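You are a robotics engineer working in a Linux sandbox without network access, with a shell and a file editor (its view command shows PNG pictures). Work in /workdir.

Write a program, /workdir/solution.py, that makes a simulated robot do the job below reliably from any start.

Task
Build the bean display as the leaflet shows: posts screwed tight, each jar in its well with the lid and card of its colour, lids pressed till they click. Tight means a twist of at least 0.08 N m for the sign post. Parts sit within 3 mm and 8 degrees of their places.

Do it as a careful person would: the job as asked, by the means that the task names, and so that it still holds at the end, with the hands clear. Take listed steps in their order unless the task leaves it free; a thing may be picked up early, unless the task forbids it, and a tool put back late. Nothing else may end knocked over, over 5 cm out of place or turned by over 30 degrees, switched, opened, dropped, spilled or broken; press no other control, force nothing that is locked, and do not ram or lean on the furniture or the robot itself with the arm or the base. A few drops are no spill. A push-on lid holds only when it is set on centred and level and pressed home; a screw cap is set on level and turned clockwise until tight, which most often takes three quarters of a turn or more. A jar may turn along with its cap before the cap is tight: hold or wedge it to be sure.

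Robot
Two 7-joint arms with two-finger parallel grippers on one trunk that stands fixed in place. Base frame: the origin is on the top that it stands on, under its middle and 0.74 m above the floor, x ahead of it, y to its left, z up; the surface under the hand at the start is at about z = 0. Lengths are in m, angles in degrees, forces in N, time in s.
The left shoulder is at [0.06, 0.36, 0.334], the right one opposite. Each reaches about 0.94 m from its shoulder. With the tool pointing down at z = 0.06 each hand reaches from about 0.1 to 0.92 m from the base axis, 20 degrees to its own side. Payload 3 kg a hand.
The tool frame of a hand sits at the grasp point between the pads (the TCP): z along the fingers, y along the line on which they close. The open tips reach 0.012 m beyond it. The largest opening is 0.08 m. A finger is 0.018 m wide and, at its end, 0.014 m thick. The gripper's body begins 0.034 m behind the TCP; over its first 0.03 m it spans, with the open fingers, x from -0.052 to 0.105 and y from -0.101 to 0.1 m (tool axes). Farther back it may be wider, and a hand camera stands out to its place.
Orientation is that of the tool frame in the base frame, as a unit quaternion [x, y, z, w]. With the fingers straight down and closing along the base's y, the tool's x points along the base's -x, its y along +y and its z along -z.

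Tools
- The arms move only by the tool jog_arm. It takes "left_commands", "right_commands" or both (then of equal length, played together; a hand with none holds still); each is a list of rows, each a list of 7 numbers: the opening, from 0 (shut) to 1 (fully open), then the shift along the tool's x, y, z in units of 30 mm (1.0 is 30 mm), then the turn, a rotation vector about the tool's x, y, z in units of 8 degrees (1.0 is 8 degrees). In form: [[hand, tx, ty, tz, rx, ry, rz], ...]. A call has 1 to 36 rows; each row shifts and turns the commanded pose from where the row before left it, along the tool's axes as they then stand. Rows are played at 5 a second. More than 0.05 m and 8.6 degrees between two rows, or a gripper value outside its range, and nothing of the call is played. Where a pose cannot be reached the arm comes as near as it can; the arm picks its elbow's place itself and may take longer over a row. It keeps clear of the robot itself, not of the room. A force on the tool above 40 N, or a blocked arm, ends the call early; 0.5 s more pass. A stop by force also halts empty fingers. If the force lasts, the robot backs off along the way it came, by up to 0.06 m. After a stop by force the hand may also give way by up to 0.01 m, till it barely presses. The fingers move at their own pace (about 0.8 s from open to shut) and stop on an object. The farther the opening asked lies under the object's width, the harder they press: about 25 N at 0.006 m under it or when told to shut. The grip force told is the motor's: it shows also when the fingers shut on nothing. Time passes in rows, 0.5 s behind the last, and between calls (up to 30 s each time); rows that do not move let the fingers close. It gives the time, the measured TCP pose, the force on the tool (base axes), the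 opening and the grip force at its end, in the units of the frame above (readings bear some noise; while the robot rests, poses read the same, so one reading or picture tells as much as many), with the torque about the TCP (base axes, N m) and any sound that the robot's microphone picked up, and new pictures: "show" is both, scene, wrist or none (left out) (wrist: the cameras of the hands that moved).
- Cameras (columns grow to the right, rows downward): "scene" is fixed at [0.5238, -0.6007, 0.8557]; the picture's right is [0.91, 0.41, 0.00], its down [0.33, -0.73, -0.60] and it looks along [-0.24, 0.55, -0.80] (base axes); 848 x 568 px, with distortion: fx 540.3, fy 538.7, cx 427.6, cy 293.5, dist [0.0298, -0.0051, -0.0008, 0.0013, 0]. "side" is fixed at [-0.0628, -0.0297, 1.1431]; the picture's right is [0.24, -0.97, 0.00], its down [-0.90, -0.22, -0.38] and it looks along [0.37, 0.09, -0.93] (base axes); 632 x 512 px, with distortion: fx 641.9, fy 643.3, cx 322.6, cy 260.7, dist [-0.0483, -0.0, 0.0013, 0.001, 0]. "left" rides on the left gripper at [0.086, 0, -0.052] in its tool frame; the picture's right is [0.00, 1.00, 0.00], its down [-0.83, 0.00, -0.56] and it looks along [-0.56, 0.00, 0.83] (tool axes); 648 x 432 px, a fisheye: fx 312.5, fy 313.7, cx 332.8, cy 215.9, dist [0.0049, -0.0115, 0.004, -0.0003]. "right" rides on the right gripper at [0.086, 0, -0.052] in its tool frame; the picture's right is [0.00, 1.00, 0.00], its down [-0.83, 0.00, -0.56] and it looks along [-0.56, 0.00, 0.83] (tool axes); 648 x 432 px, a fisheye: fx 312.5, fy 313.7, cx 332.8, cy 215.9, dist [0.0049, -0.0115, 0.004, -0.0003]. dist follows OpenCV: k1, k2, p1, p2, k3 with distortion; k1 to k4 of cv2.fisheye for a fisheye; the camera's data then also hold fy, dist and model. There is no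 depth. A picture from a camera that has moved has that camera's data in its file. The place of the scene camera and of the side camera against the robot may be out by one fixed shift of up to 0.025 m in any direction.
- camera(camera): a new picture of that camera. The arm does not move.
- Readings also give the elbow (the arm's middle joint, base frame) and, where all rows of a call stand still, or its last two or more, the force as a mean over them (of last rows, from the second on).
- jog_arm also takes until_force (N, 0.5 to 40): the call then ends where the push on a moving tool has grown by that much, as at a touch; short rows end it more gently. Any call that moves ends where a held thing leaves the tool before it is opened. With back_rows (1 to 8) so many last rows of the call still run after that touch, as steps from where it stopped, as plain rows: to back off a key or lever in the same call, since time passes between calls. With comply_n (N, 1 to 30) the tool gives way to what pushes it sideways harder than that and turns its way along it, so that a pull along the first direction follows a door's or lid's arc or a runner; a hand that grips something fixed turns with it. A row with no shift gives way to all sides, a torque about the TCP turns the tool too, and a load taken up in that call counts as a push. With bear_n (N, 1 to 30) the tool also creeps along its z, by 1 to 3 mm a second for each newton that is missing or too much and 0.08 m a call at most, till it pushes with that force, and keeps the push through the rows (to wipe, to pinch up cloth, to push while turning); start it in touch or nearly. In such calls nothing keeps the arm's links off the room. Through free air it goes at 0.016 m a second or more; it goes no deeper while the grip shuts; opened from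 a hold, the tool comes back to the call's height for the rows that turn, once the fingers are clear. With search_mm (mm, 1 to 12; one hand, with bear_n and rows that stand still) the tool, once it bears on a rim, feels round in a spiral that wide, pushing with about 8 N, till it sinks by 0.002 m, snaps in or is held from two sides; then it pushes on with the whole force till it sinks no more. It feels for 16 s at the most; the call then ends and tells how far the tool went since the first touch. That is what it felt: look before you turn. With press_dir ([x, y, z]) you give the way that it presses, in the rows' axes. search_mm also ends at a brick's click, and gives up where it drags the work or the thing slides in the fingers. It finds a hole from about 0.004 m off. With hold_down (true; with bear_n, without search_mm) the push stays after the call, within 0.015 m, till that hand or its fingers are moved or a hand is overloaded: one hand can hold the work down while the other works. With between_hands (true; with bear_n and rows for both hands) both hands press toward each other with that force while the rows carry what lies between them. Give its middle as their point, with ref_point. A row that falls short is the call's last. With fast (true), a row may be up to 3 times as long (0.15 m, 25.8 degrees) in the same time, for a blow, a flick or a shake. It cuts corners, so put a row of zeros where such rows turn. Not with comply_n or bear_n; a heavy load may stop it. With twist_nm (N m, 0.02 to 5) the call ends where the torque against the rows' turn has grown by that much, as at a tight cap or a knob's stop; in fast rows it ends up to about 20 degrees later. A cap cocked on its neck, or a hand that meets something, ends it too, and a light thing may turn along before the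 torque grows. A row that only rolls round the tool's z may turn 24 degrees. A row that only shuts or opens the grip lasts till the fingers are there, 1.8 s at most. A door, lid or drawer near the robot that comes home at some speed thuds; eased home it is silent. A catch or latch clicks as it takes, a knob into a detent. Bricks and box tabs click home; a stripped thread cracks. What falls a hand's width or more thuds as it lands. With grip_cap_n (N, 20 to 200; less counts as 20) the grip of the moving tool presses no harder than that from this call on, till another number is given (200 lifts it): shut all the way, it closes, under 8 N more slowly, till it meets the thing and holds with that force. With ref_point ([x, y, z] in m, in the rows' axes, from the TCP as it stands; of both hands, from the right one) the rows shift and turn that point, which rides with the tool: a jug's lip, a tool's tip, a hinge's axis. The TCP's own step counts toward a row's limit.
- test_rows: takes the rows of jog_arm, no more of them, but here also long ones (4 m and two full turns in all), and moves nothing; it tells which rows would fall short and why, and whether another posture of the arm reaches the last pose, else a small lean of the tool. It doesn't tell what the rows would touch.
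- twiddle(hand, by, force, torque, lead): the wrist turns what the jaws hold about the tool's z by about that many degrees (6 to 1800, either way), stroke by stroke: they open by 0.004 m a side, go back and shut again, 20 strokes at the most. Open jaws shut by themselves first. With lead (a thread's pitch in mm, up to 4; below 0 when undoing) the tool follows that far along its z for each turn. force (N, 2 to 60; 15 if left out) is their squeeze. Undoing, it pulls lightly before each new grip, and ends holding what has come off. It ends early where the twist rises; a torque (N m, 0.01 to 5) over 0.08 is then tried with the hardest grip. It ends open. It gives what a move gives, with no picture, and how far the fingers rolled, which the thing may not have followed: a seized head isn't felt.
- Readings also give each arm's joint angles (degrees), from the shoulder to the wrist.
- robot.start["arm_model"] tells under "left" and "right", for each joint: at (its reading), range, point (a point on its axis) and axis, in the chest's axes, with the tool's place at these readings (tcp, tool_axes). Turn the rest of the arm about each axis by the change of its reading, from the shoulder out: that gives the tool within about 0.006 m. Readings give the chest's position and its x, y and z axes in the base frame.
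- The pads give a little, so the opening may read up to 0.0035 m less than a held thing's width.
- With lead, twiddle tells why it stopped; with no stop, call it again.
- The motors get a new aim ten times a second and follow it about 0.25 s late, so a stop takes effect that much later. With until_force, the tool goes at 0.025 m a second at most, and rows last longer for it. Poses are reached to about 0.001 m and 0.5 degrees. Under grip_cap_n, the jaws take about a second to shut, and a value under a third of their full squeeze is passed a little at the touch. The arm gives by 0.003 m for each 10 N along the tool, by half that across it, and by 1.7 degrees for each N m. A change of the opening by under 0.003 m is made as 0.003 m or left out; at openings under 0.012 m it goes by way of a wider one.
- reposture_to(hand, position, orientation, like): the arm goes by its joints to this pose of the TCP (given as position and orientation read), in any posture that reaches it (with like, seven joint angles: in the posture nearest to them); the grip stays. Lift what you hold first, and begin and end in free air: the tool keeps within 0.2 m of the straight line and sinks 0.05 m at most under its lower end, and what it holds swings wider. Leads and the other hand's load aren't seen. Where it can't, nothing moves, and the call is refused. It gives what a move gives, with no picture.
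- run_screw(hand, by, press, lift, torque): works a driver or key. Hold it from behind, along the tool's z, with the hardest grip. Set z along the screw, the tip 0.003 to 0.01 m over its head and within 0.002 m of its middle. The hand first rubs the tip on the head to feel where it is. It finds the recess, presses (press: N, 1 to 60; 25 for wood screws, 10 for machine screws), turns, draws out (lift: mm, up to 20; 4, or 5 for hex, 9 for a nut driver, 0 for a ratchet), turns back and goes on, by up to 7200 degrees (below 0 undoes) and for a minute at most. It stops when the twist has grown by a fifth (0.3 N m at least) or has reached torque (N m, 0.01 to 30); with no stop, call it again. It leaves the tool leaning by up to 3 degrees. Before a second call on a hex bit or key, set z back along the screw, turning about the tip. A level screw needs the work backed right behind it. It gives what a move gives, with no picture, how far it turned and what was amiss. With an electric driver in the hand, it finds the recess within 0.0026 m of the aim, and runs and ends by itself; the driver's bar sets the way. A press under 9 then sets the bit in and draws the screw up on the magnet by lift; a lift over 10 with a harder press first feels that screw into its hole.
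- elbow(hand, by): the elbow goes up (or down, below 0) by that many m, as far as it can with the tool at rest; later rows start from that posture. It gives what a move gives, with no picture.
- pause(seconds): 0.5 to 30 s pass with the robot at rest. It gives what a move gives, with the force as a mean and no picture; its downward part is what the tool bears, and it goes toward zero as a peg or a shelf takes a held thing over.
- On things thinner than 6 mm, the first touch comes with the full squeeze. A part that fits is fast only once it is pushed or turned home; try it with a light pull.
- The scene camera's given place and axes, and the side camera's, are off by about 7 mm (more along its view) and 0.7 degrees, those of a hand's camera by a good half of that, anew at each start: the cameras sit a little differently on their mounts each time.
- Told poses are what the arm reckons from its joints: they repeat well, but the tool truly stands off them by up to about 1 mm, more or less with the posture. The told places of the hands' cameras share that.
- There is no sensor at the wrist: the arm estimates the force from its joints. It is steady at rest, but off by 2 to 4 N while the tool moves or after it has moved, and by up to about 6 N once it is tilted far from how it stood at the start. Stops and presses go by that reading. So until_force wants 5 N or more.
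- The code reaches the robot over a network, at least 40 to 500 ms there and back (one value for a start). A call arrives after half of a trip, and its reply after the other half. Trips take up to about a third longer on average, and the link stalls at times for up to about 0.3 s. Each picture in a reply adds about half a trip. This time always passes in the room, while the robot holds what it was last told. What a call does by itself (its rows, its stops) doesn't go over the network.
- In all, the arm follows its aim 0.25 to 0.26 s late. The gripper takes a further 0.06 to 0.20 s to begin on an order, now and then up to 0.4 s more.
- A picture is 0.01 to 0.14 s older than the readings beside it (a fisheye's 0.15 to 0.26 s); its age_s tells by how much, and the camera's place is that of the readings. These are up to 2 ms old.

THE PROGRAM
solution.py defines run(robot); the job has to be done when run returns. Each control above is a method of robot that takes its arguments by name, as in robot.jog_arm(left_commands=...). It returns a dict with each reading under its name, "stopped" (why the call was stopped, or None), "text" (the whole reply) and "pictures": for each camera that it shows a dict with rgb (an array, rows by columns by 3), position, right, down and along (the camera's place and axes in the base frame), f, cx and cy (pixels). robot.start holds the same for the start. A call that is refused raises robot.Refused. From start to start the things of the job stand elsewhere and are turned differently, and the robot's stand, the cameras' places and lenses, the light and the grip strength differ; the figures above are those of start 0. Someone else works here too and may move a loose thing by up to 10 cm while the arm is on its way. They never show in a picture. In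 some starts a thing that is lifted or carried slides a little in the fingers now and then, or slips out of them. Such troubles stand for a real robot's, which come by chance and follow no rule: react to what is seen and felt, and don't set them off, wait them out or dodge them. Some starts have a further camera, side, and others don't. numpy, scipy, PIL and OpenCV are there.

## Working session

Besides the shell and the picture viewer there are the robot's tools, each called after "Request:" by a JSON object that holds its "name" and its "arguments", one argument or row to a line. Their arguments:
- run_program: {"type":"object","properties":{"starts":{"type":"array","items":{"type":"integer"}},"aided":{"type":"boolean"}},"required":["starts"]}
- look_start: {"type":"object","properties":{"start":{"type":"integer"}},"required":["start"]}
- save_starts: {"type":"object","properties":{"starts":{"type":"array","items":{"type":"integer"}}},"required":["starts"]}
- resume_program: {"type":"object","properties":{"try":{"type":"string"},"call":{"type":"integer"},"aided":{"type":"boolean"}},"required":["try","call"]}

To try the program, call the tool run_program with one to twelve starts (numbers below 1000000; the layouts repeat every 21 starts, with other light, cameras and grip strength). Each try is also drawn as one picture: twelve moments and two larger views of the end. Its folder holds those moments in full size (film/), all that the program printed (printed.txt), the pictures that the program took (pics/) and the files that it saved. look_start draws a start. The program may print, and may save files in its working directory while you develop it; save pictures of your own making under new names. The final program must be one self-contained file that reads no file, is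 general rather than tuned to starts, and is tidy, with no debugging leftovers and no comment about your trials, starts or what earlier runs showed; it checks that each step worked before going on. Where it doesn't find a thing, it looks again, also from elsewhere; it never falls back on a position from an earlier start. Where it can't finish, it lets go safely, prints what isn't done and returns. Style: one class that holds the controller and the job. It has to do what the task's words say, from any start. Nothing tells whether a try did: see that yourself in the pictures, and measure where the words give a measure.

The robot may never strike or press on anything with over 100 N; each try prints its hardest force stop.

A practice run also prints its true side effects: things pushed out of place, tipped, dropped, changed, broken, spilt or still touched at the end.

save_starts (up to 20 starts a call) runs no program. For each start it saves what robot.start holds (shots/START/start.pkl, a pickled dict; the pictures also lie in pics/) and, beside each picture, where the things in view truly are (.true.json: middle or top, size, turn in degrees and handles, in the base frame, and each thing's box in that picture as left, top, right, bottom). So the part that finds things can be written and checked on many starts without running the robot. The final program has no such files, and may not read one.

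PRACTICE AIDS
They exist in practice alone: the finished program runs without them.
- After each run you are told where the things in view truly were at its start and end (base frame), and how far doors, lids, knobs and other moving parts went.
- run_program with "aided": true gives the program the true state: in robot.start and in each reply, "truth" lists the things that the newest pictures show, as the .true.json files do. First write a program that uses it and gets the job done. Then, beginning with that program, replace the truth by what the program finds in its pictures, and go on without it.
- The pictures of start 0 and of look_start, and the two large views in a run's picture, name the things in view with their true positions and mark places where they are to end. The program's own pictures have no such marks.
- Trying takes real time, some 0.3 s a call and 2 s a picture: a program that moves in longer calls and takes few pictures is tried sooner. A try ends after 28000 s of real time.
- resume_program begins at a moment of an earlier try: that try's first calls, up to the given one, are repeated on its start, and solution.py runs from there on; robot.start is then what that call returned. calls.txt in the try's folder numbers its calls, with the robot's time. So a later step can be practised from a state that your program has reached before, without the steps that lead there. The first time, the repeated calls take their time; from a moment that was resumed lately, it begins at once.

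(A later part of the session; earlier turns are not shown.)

```bash
cd /workdir && awk '/ckpt 259/{f=1} f' runs/053_start131/log.txt | grep "track_base\|lower\|REFIND\|ckpt\|NOT SEEN" | head -42 | cut -c1-110; cat dev/p4_look.py
```

```text
-- ckpt 259 == green jar [238.3  91.5   0. ] -> [ 260.8 -103.6   14. ] right pitch 0 grip [ 0.  0. 43.] cost 1
      #62 track_base base m1.00 c0.41 d[-1.4  1.   0. ] r[ 0.    0.   -0.04]
   [284] lower True off [ 0.7  0.5 -0.7] F [ 0.5 -0.1 -0.8] w 0.0508
-- ckpt 290 == red jar [ 520.  -484.4    0. ] -> [259.  -17.4  14. ] right pitch 0 grip [ 0.  0. 43.] cost 1.9
   [315] lower True off [-2.7 -7.4 -1.3] F [ 1.7  3.  -0.6] w 0.05
      #71 track_base base m0.82 c0.15 d[-1.5 -0.   0. ] r[0.   0.   0.11]
   NOT SEEN IN [-0.6 -7.9 -0.6]
   [324] lower False off [ 0.5  0.5 19.9] F [-0.1 -0.8 -2.1] w 0.05
   [332] lower False off [ 0.3  0.3 20.7] F [ 0.8 -1.9  0. ] w 0.05
   [343] lower True off [-0.9 -6.5 -1.1] F [ 0.4  0.3 -1.6] w 0.05
   NOT SEEN IN [-0.9 -6.9 -0.8]
      #81 track_base base m0.00 c0.00 d[0. 0. 0.] r[0. 0. 0.]
   [359] lower True off [ 0.7 -0.1 -0.8] F [ 1.  -0.2 -0.5] w 0.05
      #83 track_base base m0.00 c0.00 d[0. 0. 0.] r[0. 0. 0.]
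-- ckpt 363 == red jar [ 520.3 -483.5    0. ] -> [255.6 -18.3  14. ] right pitch 0 grip [ 0.  0. 43.] cost 2.2
      #86 track_base base m0.38 c0.21 d[0.6 0.1 0. ] r[ 0.    0.   -0.05]
   [387] lower True off [ 0.4 -4.4 -0.3] F [-0.8 -0.9 -1.2] w 0.0508
      #88 track_base base m0.24 c0.17 d[0.3 0.  0. ] r[ 0.    0.   -0.05]
   NOT SEEN IN [ 0.4 -4.5 -0.3]
      #90 track_base base m0.37 c0.21 d[ 0.4 -0.   0. ] r[ 0.    0.   -0.02]
   [399] lower False off [-2.6  2.1 13.4] F [-0.5 -0.6 -0.8] w 0.0508
      #92 track_base base m0.37 c0.21 d[0.1 0.  0. ] r[0.   0.   0.03]
   [413] lower False off [-3.9  3.7 13. ] F [ 1.5  0.1 -1.1] w 0.0508
      #94 track_base base m0.37 c0.21 d[-0.3  0.   0. ] r[0.   0.   0.12]
   [427] lower False off [-5.1 -1.  12.8] F [ 1.7 -0.2 -1.2] w 0.0508
      #96 track_base base m0.00 c0.00 d[0. 0. 0.] r[0. 0. 0.]
   [442] lower True off [ 0.7  0.1 -0.3] F [ 1.9 -1.6  1. ] w 0.0508
      #98 track_base base m0.00 c0.00 d[0. 0. 0.] r[0. 0. 0.]
-- ckpt 446 == red jar [ 520.9 -483.8    0. ] -> [255.6 -18.3  14. ] right pitch 0 grip [ 0.  0. 43.] cost 2.4
      #101 track_base base m0.39 c0.23 d[-0.6 -0.   0. ] r[0.   0.   0.18]
   [468] lower False off [-7.7  1.8 14.2] F [ 0.8 -0.1 -2.5] w 0.0508
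      #103 track_base base m0.58 c0.48 d[ 0.  -2.6  0. ] r[0.   0.   0.12]
   [494] lower True off [-0.1 -2.1 -2.1] F [ 1.1  0.2 -1.1] w 0.0508
      #105 track_base base m0.58 c0.32 d[-0.1 -0.7  0. ] r[0.   0.   0.04]
      #107 track_base base m0.81 c0.54 d[ 0.2 -2.1  0. ] r[0. 0. 0.]
-- ckpt 500 == blue jar [ 420.4 -104.6    0. ] -> [ 257.6 -191.6   14. ] left pitch 0 grip [ 0.  0. 43.] cost 
      #110 track_base base m0.86 c0.22 d[-0.1 -1.6  0. ] r[0.   0.   0.22]
   [521] lower True off [ 0.2 -0.4 -0.5] F [-2.2  2.4  7.1] w 0.0504
      #112 track_base base m0.65 c0.10 d[ 0.4 -0.8  0. ] r[ 0.    0.   -0.19]
-- ckpt 527 == blue lid [ 112.3 -224.2    0. ] -> [ 257.5 -193.3   66. ] left pitch -15 grip [ 0.   0.  16.4] 
   [544] lower True off [ 0.5 -0.6  2.2] F [-0.2 -0.3  2.9] w 0.0511
-- ckpt 556 == red lid [ 275.4 -601.9    0. ] -> [255.9 -24.9  66. ] right pitch 0 grip [ 0.   0.  14.5] cost 

    # ------------------------------------------------------------------------------------- looking

    def look(self, hand):
        """A new picture from a hand's camera, taken once the arm has settled."""
        picture = self.stand(hand, 2, show="wrist")["pictures"][hand]
        rgb = np.array(picture["rgb"], np.uint8)
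        tints = rgb[20:280:4, 80:-80:4].reshape(-1, 3).astype(np.float32) + 1
        grey = self.grey.setdefault(hand, np.median(tints / tints[:, 1:2], 0))
        axes = np.array([picture["right"], picture["down"], picture["along"]]).T
        view = Record(hand=hand, rgb=rgb, grey=grey, maps=paint_maps(rgb / grey), told_p=np.array(picture["position"]),
                      told_R=Rotation.from_matrix(axes).as_matrix(), lens=np.r_[picture["dist"][::-1], 1],
                      focal=np.array([picture["f"], picture["fy"]]), centre=np.array([picture["cx"], picture["cy"]]),
                      solids=placed(hand_solids(self.width(hand)), *self.pose(hand))
                      + self.robot_solids(hand) + self.arm_solids(hand, 3))
        return mounted(view, self.mount[hand])

    def arm_solids(self, hand, last):
        """An arm's links, up to some last one, as they stand in the way of a camera."""
        arm = self.arms[hand]
        return [solid(centre, [0.85 * radius] * 3, 0.85 * radius) for centre, radius, link
                in zip(link_balls(arm, self.joints(hand)[None])[0], arm.balls[:, 3], arm.link) if link <= last]

    def robot_solids(self, hand):
        """The rest of the robot, as it stands in the way of a hand's camera."""
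        mate = self.mate(hand)
        return (FEET + MAST + self.arm_solids(mate, 6)
                + placed(hand_solids(self.width(mate)) + HAND_FITTINGS, *self.pose(mate)))

    def look_from(self, hand, eyes, R, penalty=0.0, other=False):
        """The view from the best of some camera places, or None. The other arm stays if it is to count."""
        beside = other is not False
        q, cost = self.postures_for(hand, eyes - R @ CAMERA_AT, R, self.solids(), other)
        penalty = penalty + np.linalg.norm(q - self.joints(hand), axis=1) / 250
        cost = np.where(cost < 1.6 + beside, cost + penalty, np.inf)
        order = np.argsort(cost)[:np.isfinite(cost).sum()]
        clear = (q[i] for i in order if self.posture_gap(hand, q[i:i + 1], other)[0] > 0.015)
        for posture in itertools.islice(clear, 4):
            if self.travel(hand, posture, beside):
                return self.look(hand)
        return None

    def look_at(self, hand, target, distance, unlike=(), pitches=(0, 17, 34)):
        """A view of a point, with the camera turned otherwise than in the given views; or None."""
        R = np.array([pointing_down(yaw, pitch) for yaw in range(0, 360, 30) for pitch in pitches])
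        along = R @ CAMERA_ALONG
        eyes = target - distance * along
        penalty = np.where(hidden(target, eyes, FEET + MAST + self.bulks(within=target)), np.inf, 0.0)
        for view in unlike:
            penalty += 3 * np.exp(-((along - view.R[:, 2]) ** 2).sum(1) / 0.15
                                  - ((R[:, :, 1] - view.R[:, 0]) ** 2).sum(1) / 1.5)
        return self.look_from(hand, eyes, R, penalty)

    def look_down(self, hand, x, y, z, pitch):
        return self.look_from(hand, np.array([[x, y, z]]), pointing_down(0, pitch)[None])

    def watch(self, hand, things):
        """A view by the other hand's camera of what is under a hand, across that hand's own view; or None."""
        mate = self.mate(hand)
        if self.watcher == mate:
            return self.look(mate)
        points = np.vstack([OUTLINES[thing.kind].point @ thing.R.T + thing.p for thing in things])
        points = points[self.random.choice(len(points), 60)]
        solids = self.robot_solids(mate) + self.bulks(things)
        facing = np.array([pointing_down(yaw, pitch) for yaw in range(0, 360, 20) for pitch in (65, 78, 91, 104)] * 3)
        distance, along = np.repeat([0.21, 0.29, 0.38], len(facing) // 3), facing @ CAMERA_ALONG
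        eyes = points.mean(0) - distance[:, None] * along
        blind = np.array([hidden(eye, points, solids).mean() for eye in eyes])
        penalty = 8 * blind + 8 * distance - 3 * np.abs(along @ self.pose(hand)[1][:, 1])
        order, rolls = np.argsort(penalty)[:(blind < 0.75).sum()], spin(unit(CAMERA_ALONG), range(0, 360, 45))
        for first in range(0, len(order), 24):
            some = np.repeat(order[first:first + 24], len(rolls))
            view = self.look_from(mate, eyes[some], facing[some] @ np.resize(rolls, (len(some), 3, 3)), penalty[some],
                                  np.array([self.joints(hand), self.stance.above, self.stance.below]))
            if view:
                self.watcher = mate
                return view
        return None

    def register(self, view):
        """Shifts a view by what the base shows its place to be off."""
        solids = self.bulks([self.base]) + [piece for thing in self.in_hands() for piece in bulk_of(thing, 0.003)]
        seen = fit([view], self.base, free(0.001, 0.001, 0.0007, 0.15, 0.15, 0.2), 0.003, solids)
        if seen.match > 0.5 and seen.cover > 0.08:
            turn = self.base.R @ seen.R.T
            view.p, view.R = self.base.p + turn @ (view.p - seen.p), turn @ view.R
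        return view

    # ----------------------------------------------------------------------------------- the survey

    def sight_base(self, view, base):
        seen = fit([view], base, free(0.02, 0.02, 0.02, 2, 2, 3), 0.016, [])
        return seen if seen.match > 0.7 and seen.cover > 0.55 else None

    def find_base(self):
        for hand, x, y in (("right", 0.26, -0.02), ("left", 0.26, 0.1), ("right", 0.36, -0.2), ("left", 0.38, 0.0)):
            view = self.look_down(hand, x, y, 0.42, 34)
            seen = view and self.sight_base(view, find_bar([view], "base", "wood", BASE_HALF, BASE_TOP))
            if seen:
                self.base = part("base", seen.p * [1, 1, 0], spin(UP, heading(seen.R)))
                self.things.append(self.base)
                return view
        raise RuntimeError("the base was not found")

    def survey_side(self, hand, views):
        """Adds views of the base from all round and of one side of the table; calibrates the camera on them."""
        side, middle = SIDE[hand], self.base.p[1]
        for _ in range(5):
            view = self.look_at(hand, self.base.p + BASE_TOP * UP, 0.3, [v for v in views if v.hand == hand])
            views += [view] if view else []
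        for place in ((0.18, side * 0.14, 0.34, 34), (0.42, middle + side * 0.08, 0.40, 10),
                      (0.44, middle + side * 0.33, 0.38, 25), (0.26, middle + side * 0.48, 0.36, 34)):
            view = self.look_down(hand, *place)
            views += [view] if view else []
        own = [view for view in views if view.hand == hand]
        sightings = [(view, seen) for view in own if (seen := self.sight_base(view, self.base))]
        if len(sightings) < 3:
            raise RuntimeError(f"the {hand} camera could not be calibrated on the base")
        self.mount[hand], p, R = solve_mount(*zip(*sightings))
        for view in own:
            mounted(view, self.mount[hand])
        return p, R

    def identify(self, views, wanted, found):
        """Adds the wanted parts that the views show to those found, and returns those still wanted."""
        missing = []
        for kind, colour, count in wanted:
            places = [thing for thing in search(views, kind, colour, bulk_of(self.base))
                      if certainty(thing) > (0.7 if kind == "disc" else 0.45)]
            if len(places) < count:
                missing.append((kind, colour, count))
            else:
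                found += places[:count]
        return missing

    def sweep(self):
        """Closer views of the table, spot by spot."""
        for x, y in ((0.47, -0.1), (0.1, 0.15), (0.1, -0.15), (0.35, -0.33), (0.35, 0.33), (0.5, 0.25),
                     (0.15, 0.42), (0.15, -0.42), (0.5, -0.4), (0.5, 0.45)):
            target = np.array([x, self.base.p[1] + y, 0.03])
            views = [self.look_at(hand, target, 0.34, pitches=(5, 17)) for hand in HANDS]
            yield [view for view in views if view]

    def survey(self):
        """Finds the base, calibrates both cameras, finds all the parts and reads the leaflet."""
        for hand in HANDS:
            p = self.aim[hand][0]
            self.move(hand, np.array([min(p[0], 0.5), p[1], max(p[2], 0.33)]), step=0.04)
        views = [self.find_base()]
        poses = [self.survey_side(hand, views) for hand in reversed(HANDS)]
        self.base.p = np.mean([p for p, _ in poses], 0)
        self.base.R = spin(UP, np.mean([heading(R) for _, R in poses]))
        found, further = [], self.sweep()
        missing = self.identify(views, WANTED, found)
        while missing and (more := next(further, None)) is not None:
            views += more
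            missing = self.identify(views, missing, found)
        if missing:
            raise RuntimeError("not found: " + ", ".join(f"{colour or 'a'} {kind}" for kind, colour, _ in missing))
        self.things += [thing for thing in found if thing.kind != "disc"]
        self.read_leaflet([thing for thing in found if thing.kind == "disc"])
        posts, cards = self.all_of("post"), self.all_of("card")
        for kind, contents, lengthwise in (("holder", posts, posts[0].p - posts[1].p),
                                           ("rack", cards, sum(card.R[:, 1] for card in cards))):
            self.things.append(part(kind, *midway(contents, lengthwise)))
            for thing in contents:
                thing.host = self.things[-1]
                self.berths.append(altered(thing))
        self.table = table_from(find_table_edge(views))
        self.surveyed = True

    def read_leaflet(self, discs):
        """Takes the colours' order, from left to right, and the leaflet's own place from its view from above."""
        discs = sorted(discs, key=lambda disc: -disc.p[1])
        if any(abs(np.linalg.norm(a.p - b.p) - DISC_PITCH) > 0.005 for a, b in zip(discs, discs[1:])):
            raise RuntimeError("the leaflet could not be read")
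        self.order = [disc.colour for disc in discs]
        p, R = midway(discs, discs[0].p - discs[-1].p)
        self.things.append(part("leaflet", p - R @ DISCS_AT, R))

    def all_of(self, kind):
        return [thing for thing in self.things if thing.kind == kind]
```

```bash
cd /workdir; ls; cat dev/build.sh; wc -l dev/p*.py
```

```text
__pycache__
dev
dev_027
dev_032
dev_034
dev_035
dev_050
dev_052
dev_flatcard
pics
runs
shots
solution.py
solution_035.py
solution_050.py
solution_052.py
start0
#!/bin/bash
# build.sh [experiment.py]  (experiment gets dev/e_head.py in front)
cd /workdir; cat dev/p[0-8]_*.py > dev/main.py
if [ -n "$1" ]; then cat dev/main.py dev/e_head.py dev/e_lib.py $1 > solution.py; else cat dev/main.py dev/p9_*.py > solution.py 2>/dev/null; fi
python3 -m py_compile solution.py
   480 dev/p1_geom.py
   479 dev/p2_vision.py
   284 dev/p3_motion.py
   182 dev/p4_look.py
    94 dev/p5_plan.py
   349 dev/p6_handle.py
   353 dev/p7_job.py
     4 dev/p9_run.py
    21 dev/plantest.py
  2246 total
```

```bash
cd /workdir; cat dev/p6_handle.py
```

```text
    # ------------------------------------------------------------------------------- keeping track

    def screens(self, thing):
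        """The solids that may hide a thing."""
        return self.bulks([thing]) + [piece for other in self.in_hands() if other is not thing
                                      for piece in bulk_of(other, 0.001)]

    def sight(self, views, thing, freedom, error):
        """A copy of a known thing, fitted to views in which it may be off by so much."""
        return fit(views, thing, freedom, error, self.screens(thing))

    def sight_askew(self, views, thing, hand, site):
        """A copy of a thing over or in a site, under a hand, fitted though it may have slid and tipped.

        It counts as having done so only where the pictures speak against the pose that it should have.
        """
        solids, (tcp, axes) = self.screens(thing), self.pose(hand)
        pivot, play = (tcp, 0.2) if thing is self.held[hand] else (middle_of(thing), 1.5)
        lever = np.linalg.norm(OUTLINES[thing.kind].point @ thing.R.T + thing.p - pivot, axis=1).max()

        def fitted(guess, slack):
            freedom = pivoting(guess, pivot, 0.001 * np.vstack([axes.T, slack * UP]),
                               axes.T * [[play], [max(slack, play)], [play]])
            return fit(views, guess, freedom, 0.003 + 0.001 * slack, solids)

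        plain = fitted(thing, 1)
        if (1 - plain.match) * plain.samples < 8:
            return plain
        tips = spin(axes[:, 1], min(np.degrees(0.011 / lever), 20) * np.arange(-3, 4))
        fits = [fitted(altered(thing, p=pivot + tip @ (thing.p - pivot) - slide * UP, R=tip @ thing.R), 5)
                for slide in SLIDES if thing.p[2] - slide > site.p[2] - 0.006 for tip in tips]
        askew = fitted(max((seen for seen in fits if seen.p[2] > site.p[2] - 0.004), key=support, default=plain), 2)
        return askew if askew.match > plain.match + 0.08 and support(askew) > support(plain) + 4 else plain

    def displace(self, thing, p, R):
        """Puts a thing at a new pose, with what it sits on and all else that sits there or is to."""
        origin, turn, bottom = thing.p, spin(UP, heading(R) - heading(thing.R)), root(thing)
        for other in self.things + self.sites + self.berths:
            if root(other) is bottom:
                other.p, other.R = p + turn @ (other.p - origin), turn @ other.R

    def track_base(self, view):
        """Follows the base, which is loose; False if the view shows that it is not where it was."""
        seen = self.sight([view], self.base, free(0.0015, 0.0015, 0, 0, 0, 0.4), 0.003)
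        if seen.match > 0.5 and seen.cover > 0.06:
            self.displace(self.base, seen.p, seen.R)
        return seen.match > 0.3 or seen.cover < 0.1

    def observe(self, hand, things):
        """Both hands' views of what is under one of them; none if the base is not where it was."""
        across, own = self.watch(hand, things), self.look(hand)
        if not self.track_base(own):
            return []
        return [own, self.register(across)] if across else [own]

    def refind_base(self):
        """Finds the base anew, with all that stands on it, after it was moved."""
        p, R, views = self.base.p, self.base.R, []
        for hand in 2 * [hand for hand in HANDS if self.held[hand] is None]:
            view = self.look_at(hand, p + BASE_TOP * UP, 0.34, views)
            if view:
                views.append(view)
                rough = find_bar(views, "base", "wood", BASE_HALF, BASE_TOP)
                self.displace(self.base, rough.p, rough.R)
                seen = self.sight(views, self.base, sliding(self.base, 0.008), 0.014)
                if seen.match > 0.6 and seen.cover > 0.35:
                    return self.displace(self.base, seen.p, seen.R)
                self.displace(self.base, p, R)
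        raise RuntimeError("the base was lost")

    def recognise(self, views, thing):
        """Whether the views show a thing where it was, in a free seat or anywhere else; notes its pose."""
        was, solids = altered(thing), self.bulks([thing])
        seats = [seat for seat in self.sites + self.berths if seat.kind == thing.kind and not self.standing_on(seat)]
        for seat in seats if is_propped(was) else [was, *seats]:
            settle(thing, seat)
            if self.confirms(views, thing) and certainty(thing) > 0.5:
                return True
        settle(thing, was)
        known = self.bulks([thing, self.base, *self.all_of("holder"), *self.all_of("rack")])

        def surest(poses):
            return max((seen for seen in poses if certainty(seen) > 0.5 and seen.cover > 1.2 and all(
                distance_to(body, middle_of(seen)) > 0 for body in known)), key=certainty, default=None)

        seen = surest(search(views, thing.kind, thing.colour, solids))
        if not seen or seen.match < 0.75:
            fallen = len(views) > 2 and surest(search_fallen(views, thing, solids, known))
            seen = fallen if not seen or len(views) < 3 or fallen and fallen.match > seen.match + 0.1 else seen
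        seen = seen and right_way_up(views, seen, was, solids)
        if seen and thing.host is not None and root(thing) is not self.base and lean(seen.R) < 1:
            self.displace(thing, seen.p, seen.R)
        elif seen:
            settle(thing, seen)
        return bool(seen)

    def relocate(self, thing):
        """Finds a thing anew, first round where it was, and then whatever it may have knocked aside."""
        middle = middle_of(thing) if thing.host else thing.p * [1, 1, 0] + 0.03 * UP
        hands = sorted(HANDS, key=lambda hand: np.linalg.norm(self.pose(hand)[0] - middle))
        for distances in ((0.26, 0.33, 0.3), (0.36, 0.22, 0.28)):
            views = []
            close = ([self.look_at(hand, middle, distance, views)] for hand in hands for distance in distances)
            for more in itertools.chain(close, self.sweep()):
                views += [view for view in more if view]
                if len(views) > 1 and any(more) and self.recognise(views[-8:], thing):
                    return self.review(views[-8:], thing)
        raise RuntimeError(f"a {thing.kind} was lost")

    def review(self, views, found):
        """Looks for the other loose parts where the views show that they no longer stand."""
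        for thing in self.things:
            if thing.kind in STEPS and thing is not found and root(thing) is not self.base:
                seen = self.sight(views, thing, sliding(thing, 0.002), 0.003)
                if seen.match < 0.4 and seen.cover > 1.2:
                    self.recognise(views, thing)

    def confirms(self, views, thing):
        """Whether the views show a thing about where it is thought to be; if so, its place is brought up to date."""
        seen = self.sight(views, thing, sliding(thing, 0.003), 0.005)
        if seen.match > 0.45 and seen.cover > 0.15:
            thing.p, thing.R = seen.p, seen.R
        thing.match, thing.cover = seen.match, seen.cover
        return seen.match > 0.45 and seen.cover > 0.15

    def holds(self, hand, kind):
        """Whether a thing is still between the shut fingers, if only by a narrower part."""
        return self.width(hand) > 0.8 * HANDLING[kind].width - 0.002

    def sight_load(self, hand, views, site):
        """Measures how a held thing sits between the fingers; returns by how much it had moved in them."""
        thing, (tcp, axes) = self.held[hand], self.pose(hand)
        seen, before = self.sight_askew(views, thing, hand, site), thing.grip
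        if seen.match > 0.4:
            thing.grip = altered(before, p=(seen.p - tcp) @ axes, R=axes.T @ seen.R)
        self.in_hands()
        return apart(thing.grip, before)

    # ----------------------------------------------------------------------- taking and letting go

    def descend(self, thing, stance):
        """Goes down from above a thing to its grip; back up, and False, if something is in the way."""
        hand, (p, R) = stance.hand, tool_at(thing, stance.grip, stance.turn)
        if not self.move(hand, p + 0.03 * UP, R, step=0.012, until_force=10)["stopped"]:
            self.move(hand, p, R, step=0.004, until_force=9)
        arrived = np.linalg.norm(self.pose(hand)[0] - p) < 0.003
        if not arrived:
            self.rise(hand, thing.kind)
        return arrived

    def scoop(self, card, stance):
        """Brings a finger under a card that juts out, so far that it just misses the table as it shuts."""
        if not self.descend(tipped_up(card), stance):
            return False
        p, R = self.pose(stance.hand)
        tips = p + np.array([[0.009, 0, 0.012], [-0.009, 0, 0.012]]) @ R.T
        shift = (self.table.edge - 0.003 - max(tips[:, 0] - tips[:, 2] * R[0, 1] / R[2, 1])) * EX
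        self.move(stance.hand, self.aim[stance.hand][0] + shift, step=0.004, until_force=9)
        card.p = tipped_up(card).p + shift
        return True

    def reach(self, thing, stance):
        """Brings the open fingers round a thing; False if it isn't there or they don't get there."""
        hand, self.stance = stance.hand, stance
        self.set_opening(hand, max(stance.grip.width + stance.play, NARROWEST))
        if self.travel(hand, stance.above):
            views = [self.look(hand)]
            if not self.confirms(views, thing):
                views += filter(None, [self.watch(hand, [thing])])
                if not self.confirms(views, thing) and thing.cover > 0.3:
                    return False
            if self.scoop(thing, stance) if stance.play == SCOOP_PLAY else self.descend(thing, stance):
                return True
        self.balked[hand].append(stance.above)
        return False

    def take(self, thing, stance):
        """Grips the thing between the fingers and lifts it; False if it was not caught."""
        hand, opening = stance.hand, self.opening[stance.hand]
        self.set_opening(hand, 0, rows=2)
        if abs(self.width(hand) - stance.grip.width + 0.0005) < 0.0025:
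            tcp, axes = self.pose(hand)
            thing.grip = altered(stance.grip, p=np.where(EY, stance.grip.p, (thing.p - tcp) @ axes))
            thing.origin = altered(thing, origin=None)
            self.held[hand], thing.sunk, thing.host = thing, 0.0, None
        else:
            self.set_opening(hand, opening)
        self.rise(hand, thing.kind)
        return self.held[hand] is not None

    def rise(self, hand, kind):
        steps = [0.004] * 5 + [(HANDLING[kind].depth + RISE - 0.02) / 6] * 6
        self.jog(hand, [(step * UP @ self.aim[hand][1], np.zeros(3)) for step in steps])

    def let_go(self, hand):
        thing = self.held[hand]
        self.in_hands()
        self.held[hand] = None
        self.set_opening(hand, max(thing.grip.width + RELEASE_PLAY, NARROWEST), rows=2)
        self.rise(hand, thing.kind)

    # ------------------------------------------------------------------------------------- seating

    def set_push(self, hand, force):
        """Goes up or down by as much as the arm gives, till the tool presses on what it touches with a force."""
        for _ in range(2):
            self.jog(hand, [(GIVE * (max(self.push(hand)[2], 0) - force) * UP @ self.pose(hand)[1], np.zeros(3))])
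            self.aim[hand] = self.pose(hand)

    def bear(self, hand, force, **options):
        """Presses straight down and takes the load off again; returns the height that the tool sank to."""
        self.stand(hand, 12, bear_n=force, press_dir=(-UP @ self.pose(hand)[1]).tolist(), **options)
        height = self.pose(hand)[0][2]
        self.set_push(hand, 0)
        return height

    def take_aim(self, hand, site, planned):
        """Brings the held thing over a site; returns the tool's pose that seats it, or None."""
        thing, how = self.held[hand], HANDLING[site.kind]
        for _ in range(4):
            stances = self.putting_stances(hand, site, [thing.grip], self.solids())
            stances += [planned] if planned and apart(thing.grip, planned.grip) < SLID else []
            stances = stances or self.putting_stances(hand, altered(site, p=site.p + how.short * UP), [thing.grip],
                                                      self.solids())
            if not stances or not self.holds(hand, thing.kind):
                break
            stance = self.stance = stances[0]
            if not self.travel(hand, stance.above):
                self.balked[hand].append(stance.above)
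                continue
            p, R = tool_at(site, thing.grip, stance.turn)
            self.move(hand, p + (how.depth + HOVER) * UP, R, step=0.012, until_force=10)
            views = self.observe(hand, [*self.in_hands(), site])
            if not self.holds(hand, thing.kind):
                break
            if views and self.sight_load(hand, views, site) < SLID:
                return tool_at(self.centred(site, views), thing.grip, stance.turn)
            self.rise(hand, thing.kind)
            if not views:
                self.refind_base()
        return None

    def centred(self, site, views):
        """A site as it lies on its jar or its pin, which have some play."""
        if site.host is None or site.host.kind not in ("jar", "post"):
            return site
        host = site.host.thing
        shown = altered(host, kind="pin") if host.kind == "post" else host
        seen = fit(views, shown, sliding(host, 0.001), 0.003, self.screens(host))
        return altered(site, p=np.r_[(seen if seen.match > 0.5 and seen.cover > 0.3 else host).p[:2], site.p[2]])

    def lower(self, hand, site, p, R):
        """Lowers the held thing into its seat, feeling round where it is caught; whether it got in."""
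        how = HANDLING[site.kind]
        end = p + CARD_SLIDE * UP if site.kind == "card" else p - 0.002 * UP
        enough = max(end[2], p[2]) + how.short
        for peck in PECKS if site.kind == "post" else PECKS[:1]:
            aside = midway([site], R[:, 1])[1] @ peck
            self.move(hand, p + aside + (how.depth + 0.003) * UP, R, step=0.004, until_force=12)
            if not self.holds(hand, site.kind):
                return False
            touched = self.move(hand, end + aside, R, step=0.0015, until_force=7)["stopped"]
            height = self.pose(hand)[0][2]
            if height < enough or not touched or not self.holds(hand, site.kind):
                break
        on_rim = touched and enough < height < p[2] + how.depth + 0.004
        if on_rim and site.kind != "post" and site.host and self.holds(hand, site.kind):
            height = self.bear(hand, 8, search_mm=3)
            if site.kind == "card" and height < end[2]:
                self.move(hand, np.r_[self.aim[hand][0][:2], end[2]], step=0.003)
        return height < enough and self.holds(hand, site.kind)

    def seen_in(self, hand, site):
        """Whether the pictures, too, have the held thing in its seat."""
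        views = self.observe(hand, [*self.in_hands(), site])
        if views:
            self.sight_load(hand, views, site)
        return is_in(self.held[hand], site)

    def screw(self, hand):
        """Turns the post between the fingers until it is tight; whether it is."""
        self.give_way(self.mate(hand), self.joints(hand))
        start, rolled, tight = self.pose(hand)[0], 0.0, False
        for force, torque in ((20, 1.2), (20, 1.2), (60, 1.05), (60, 1.05)):
            reply = self.call("twiddle", hand=hand, by=1.25 * THREAD_TURN - min(rolled, THREAD_TURN), force=force,
                              torque=torque * TIGHT, lead=THREAD_PITCH)
            self.aim[hand], self.opening[hand] = self.pose(hand), self.width(hand)
            rolled += reply.get("fingers rolled", 0)
            tight = "torque asked" in str(reply["stopped"])
            if tight and rolled > 0.9 * THREAD_TURN:
                break
            self.move(hand, np.r_[start[:2], self.aim[hand][0][2]])
        if tight:
            self.call("twiddle", hand=hand, by=40, force=20, torque=1.6 * TIGHT)
            self.aim[hand], self.opening[hand] = self.pose(hand), self.width(hand)
        return tight

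    def snapped(self):
        return "snap" in self.heard or "click" in self.heard

    def click(self, hand):
        """Presses the held lid harder and harder until it is heard to snap on; whether it was."""
        for force in CLICK_FORCES:
            self.bear(hand, force)
            if self.snapped():
                return True
        return False

    def press_home(self, hand, card):
        """Pushes a card down with the shut fingertips, as near its middle as they can get; whether it is home."""
        self.set_opening(hand, 0)
        R = self.aim[hand][1]
        tip = R @ [-0.009 * np.sign(R[2, 0].round(1)), 0, 0.012]
        shifts = np.array([0, 1, -1, 2, -2, 3, -3, 4, -4]) * 0.006
        goals = card.p + 2 * CARD_HALF[2] * UP - tip + shifts[:, None] * card.R[:, 1]
        gaps = np.min([self.hand_gap(self.load_balls(hand), goals + rise * UP, np.tile(R, (len(goals), 1, 1)),
                                     self.solids([card])) for rise in (0, 0.015, 0.03, 0.05)], 0)
        goal = goals[np.argmax(np.minimum(gaps, 0.003) - 0.01 * np.abs(shifts))]
        self.move(hand, np.r_[goal[:2], self.aim[hand][0][2]], until_force=10)
        self.move(hand, goal + 0.016 * UP, step=0.012, until_force=10)
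        touched = self.move(hand, goal - 0.004 * UP, step=0.0012, until_force=6)["stopped"]
        height = self.pose(hand)[0][2]
        if touched and height > goal[2] + 0.002:
            height = self.bear(hand, 14)
        self.rise(hand, "card")
        return bool(touched) and height < goal[2] + 0.0025

    def put(self, hand, site, planned=None):
        """Seats the held thing on a site, makes it fast where that is its place, and lets go."""
        thing, self.heard = self.held[hand], ""
        final = any(site is other for other in self.sites)
        for _ in range(4):
            aim = self.take_aim(hand, site, planned)
            if aim is None:
                return False
            seated = self.lower(hand, site, *aim) and self.seen_in(hand, site)
            if final and site.kind == "lid":
                seated = self.snapped() or seated and self.click(hand)
            if seated:
                if final and site.kind == "post" and apart(thing.grip, grips_for("post")[0]) < SLID:
                    site.tight = self.screw(hand)
                self.let_go(hand)
                settle(thing, site)
                thing.parked = not final and thing.kind == "post" and site.host is not None
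                return True
            self.rise(hand, site.kind)
        self.balked[hand].append(self.stance.above)
        return False
```

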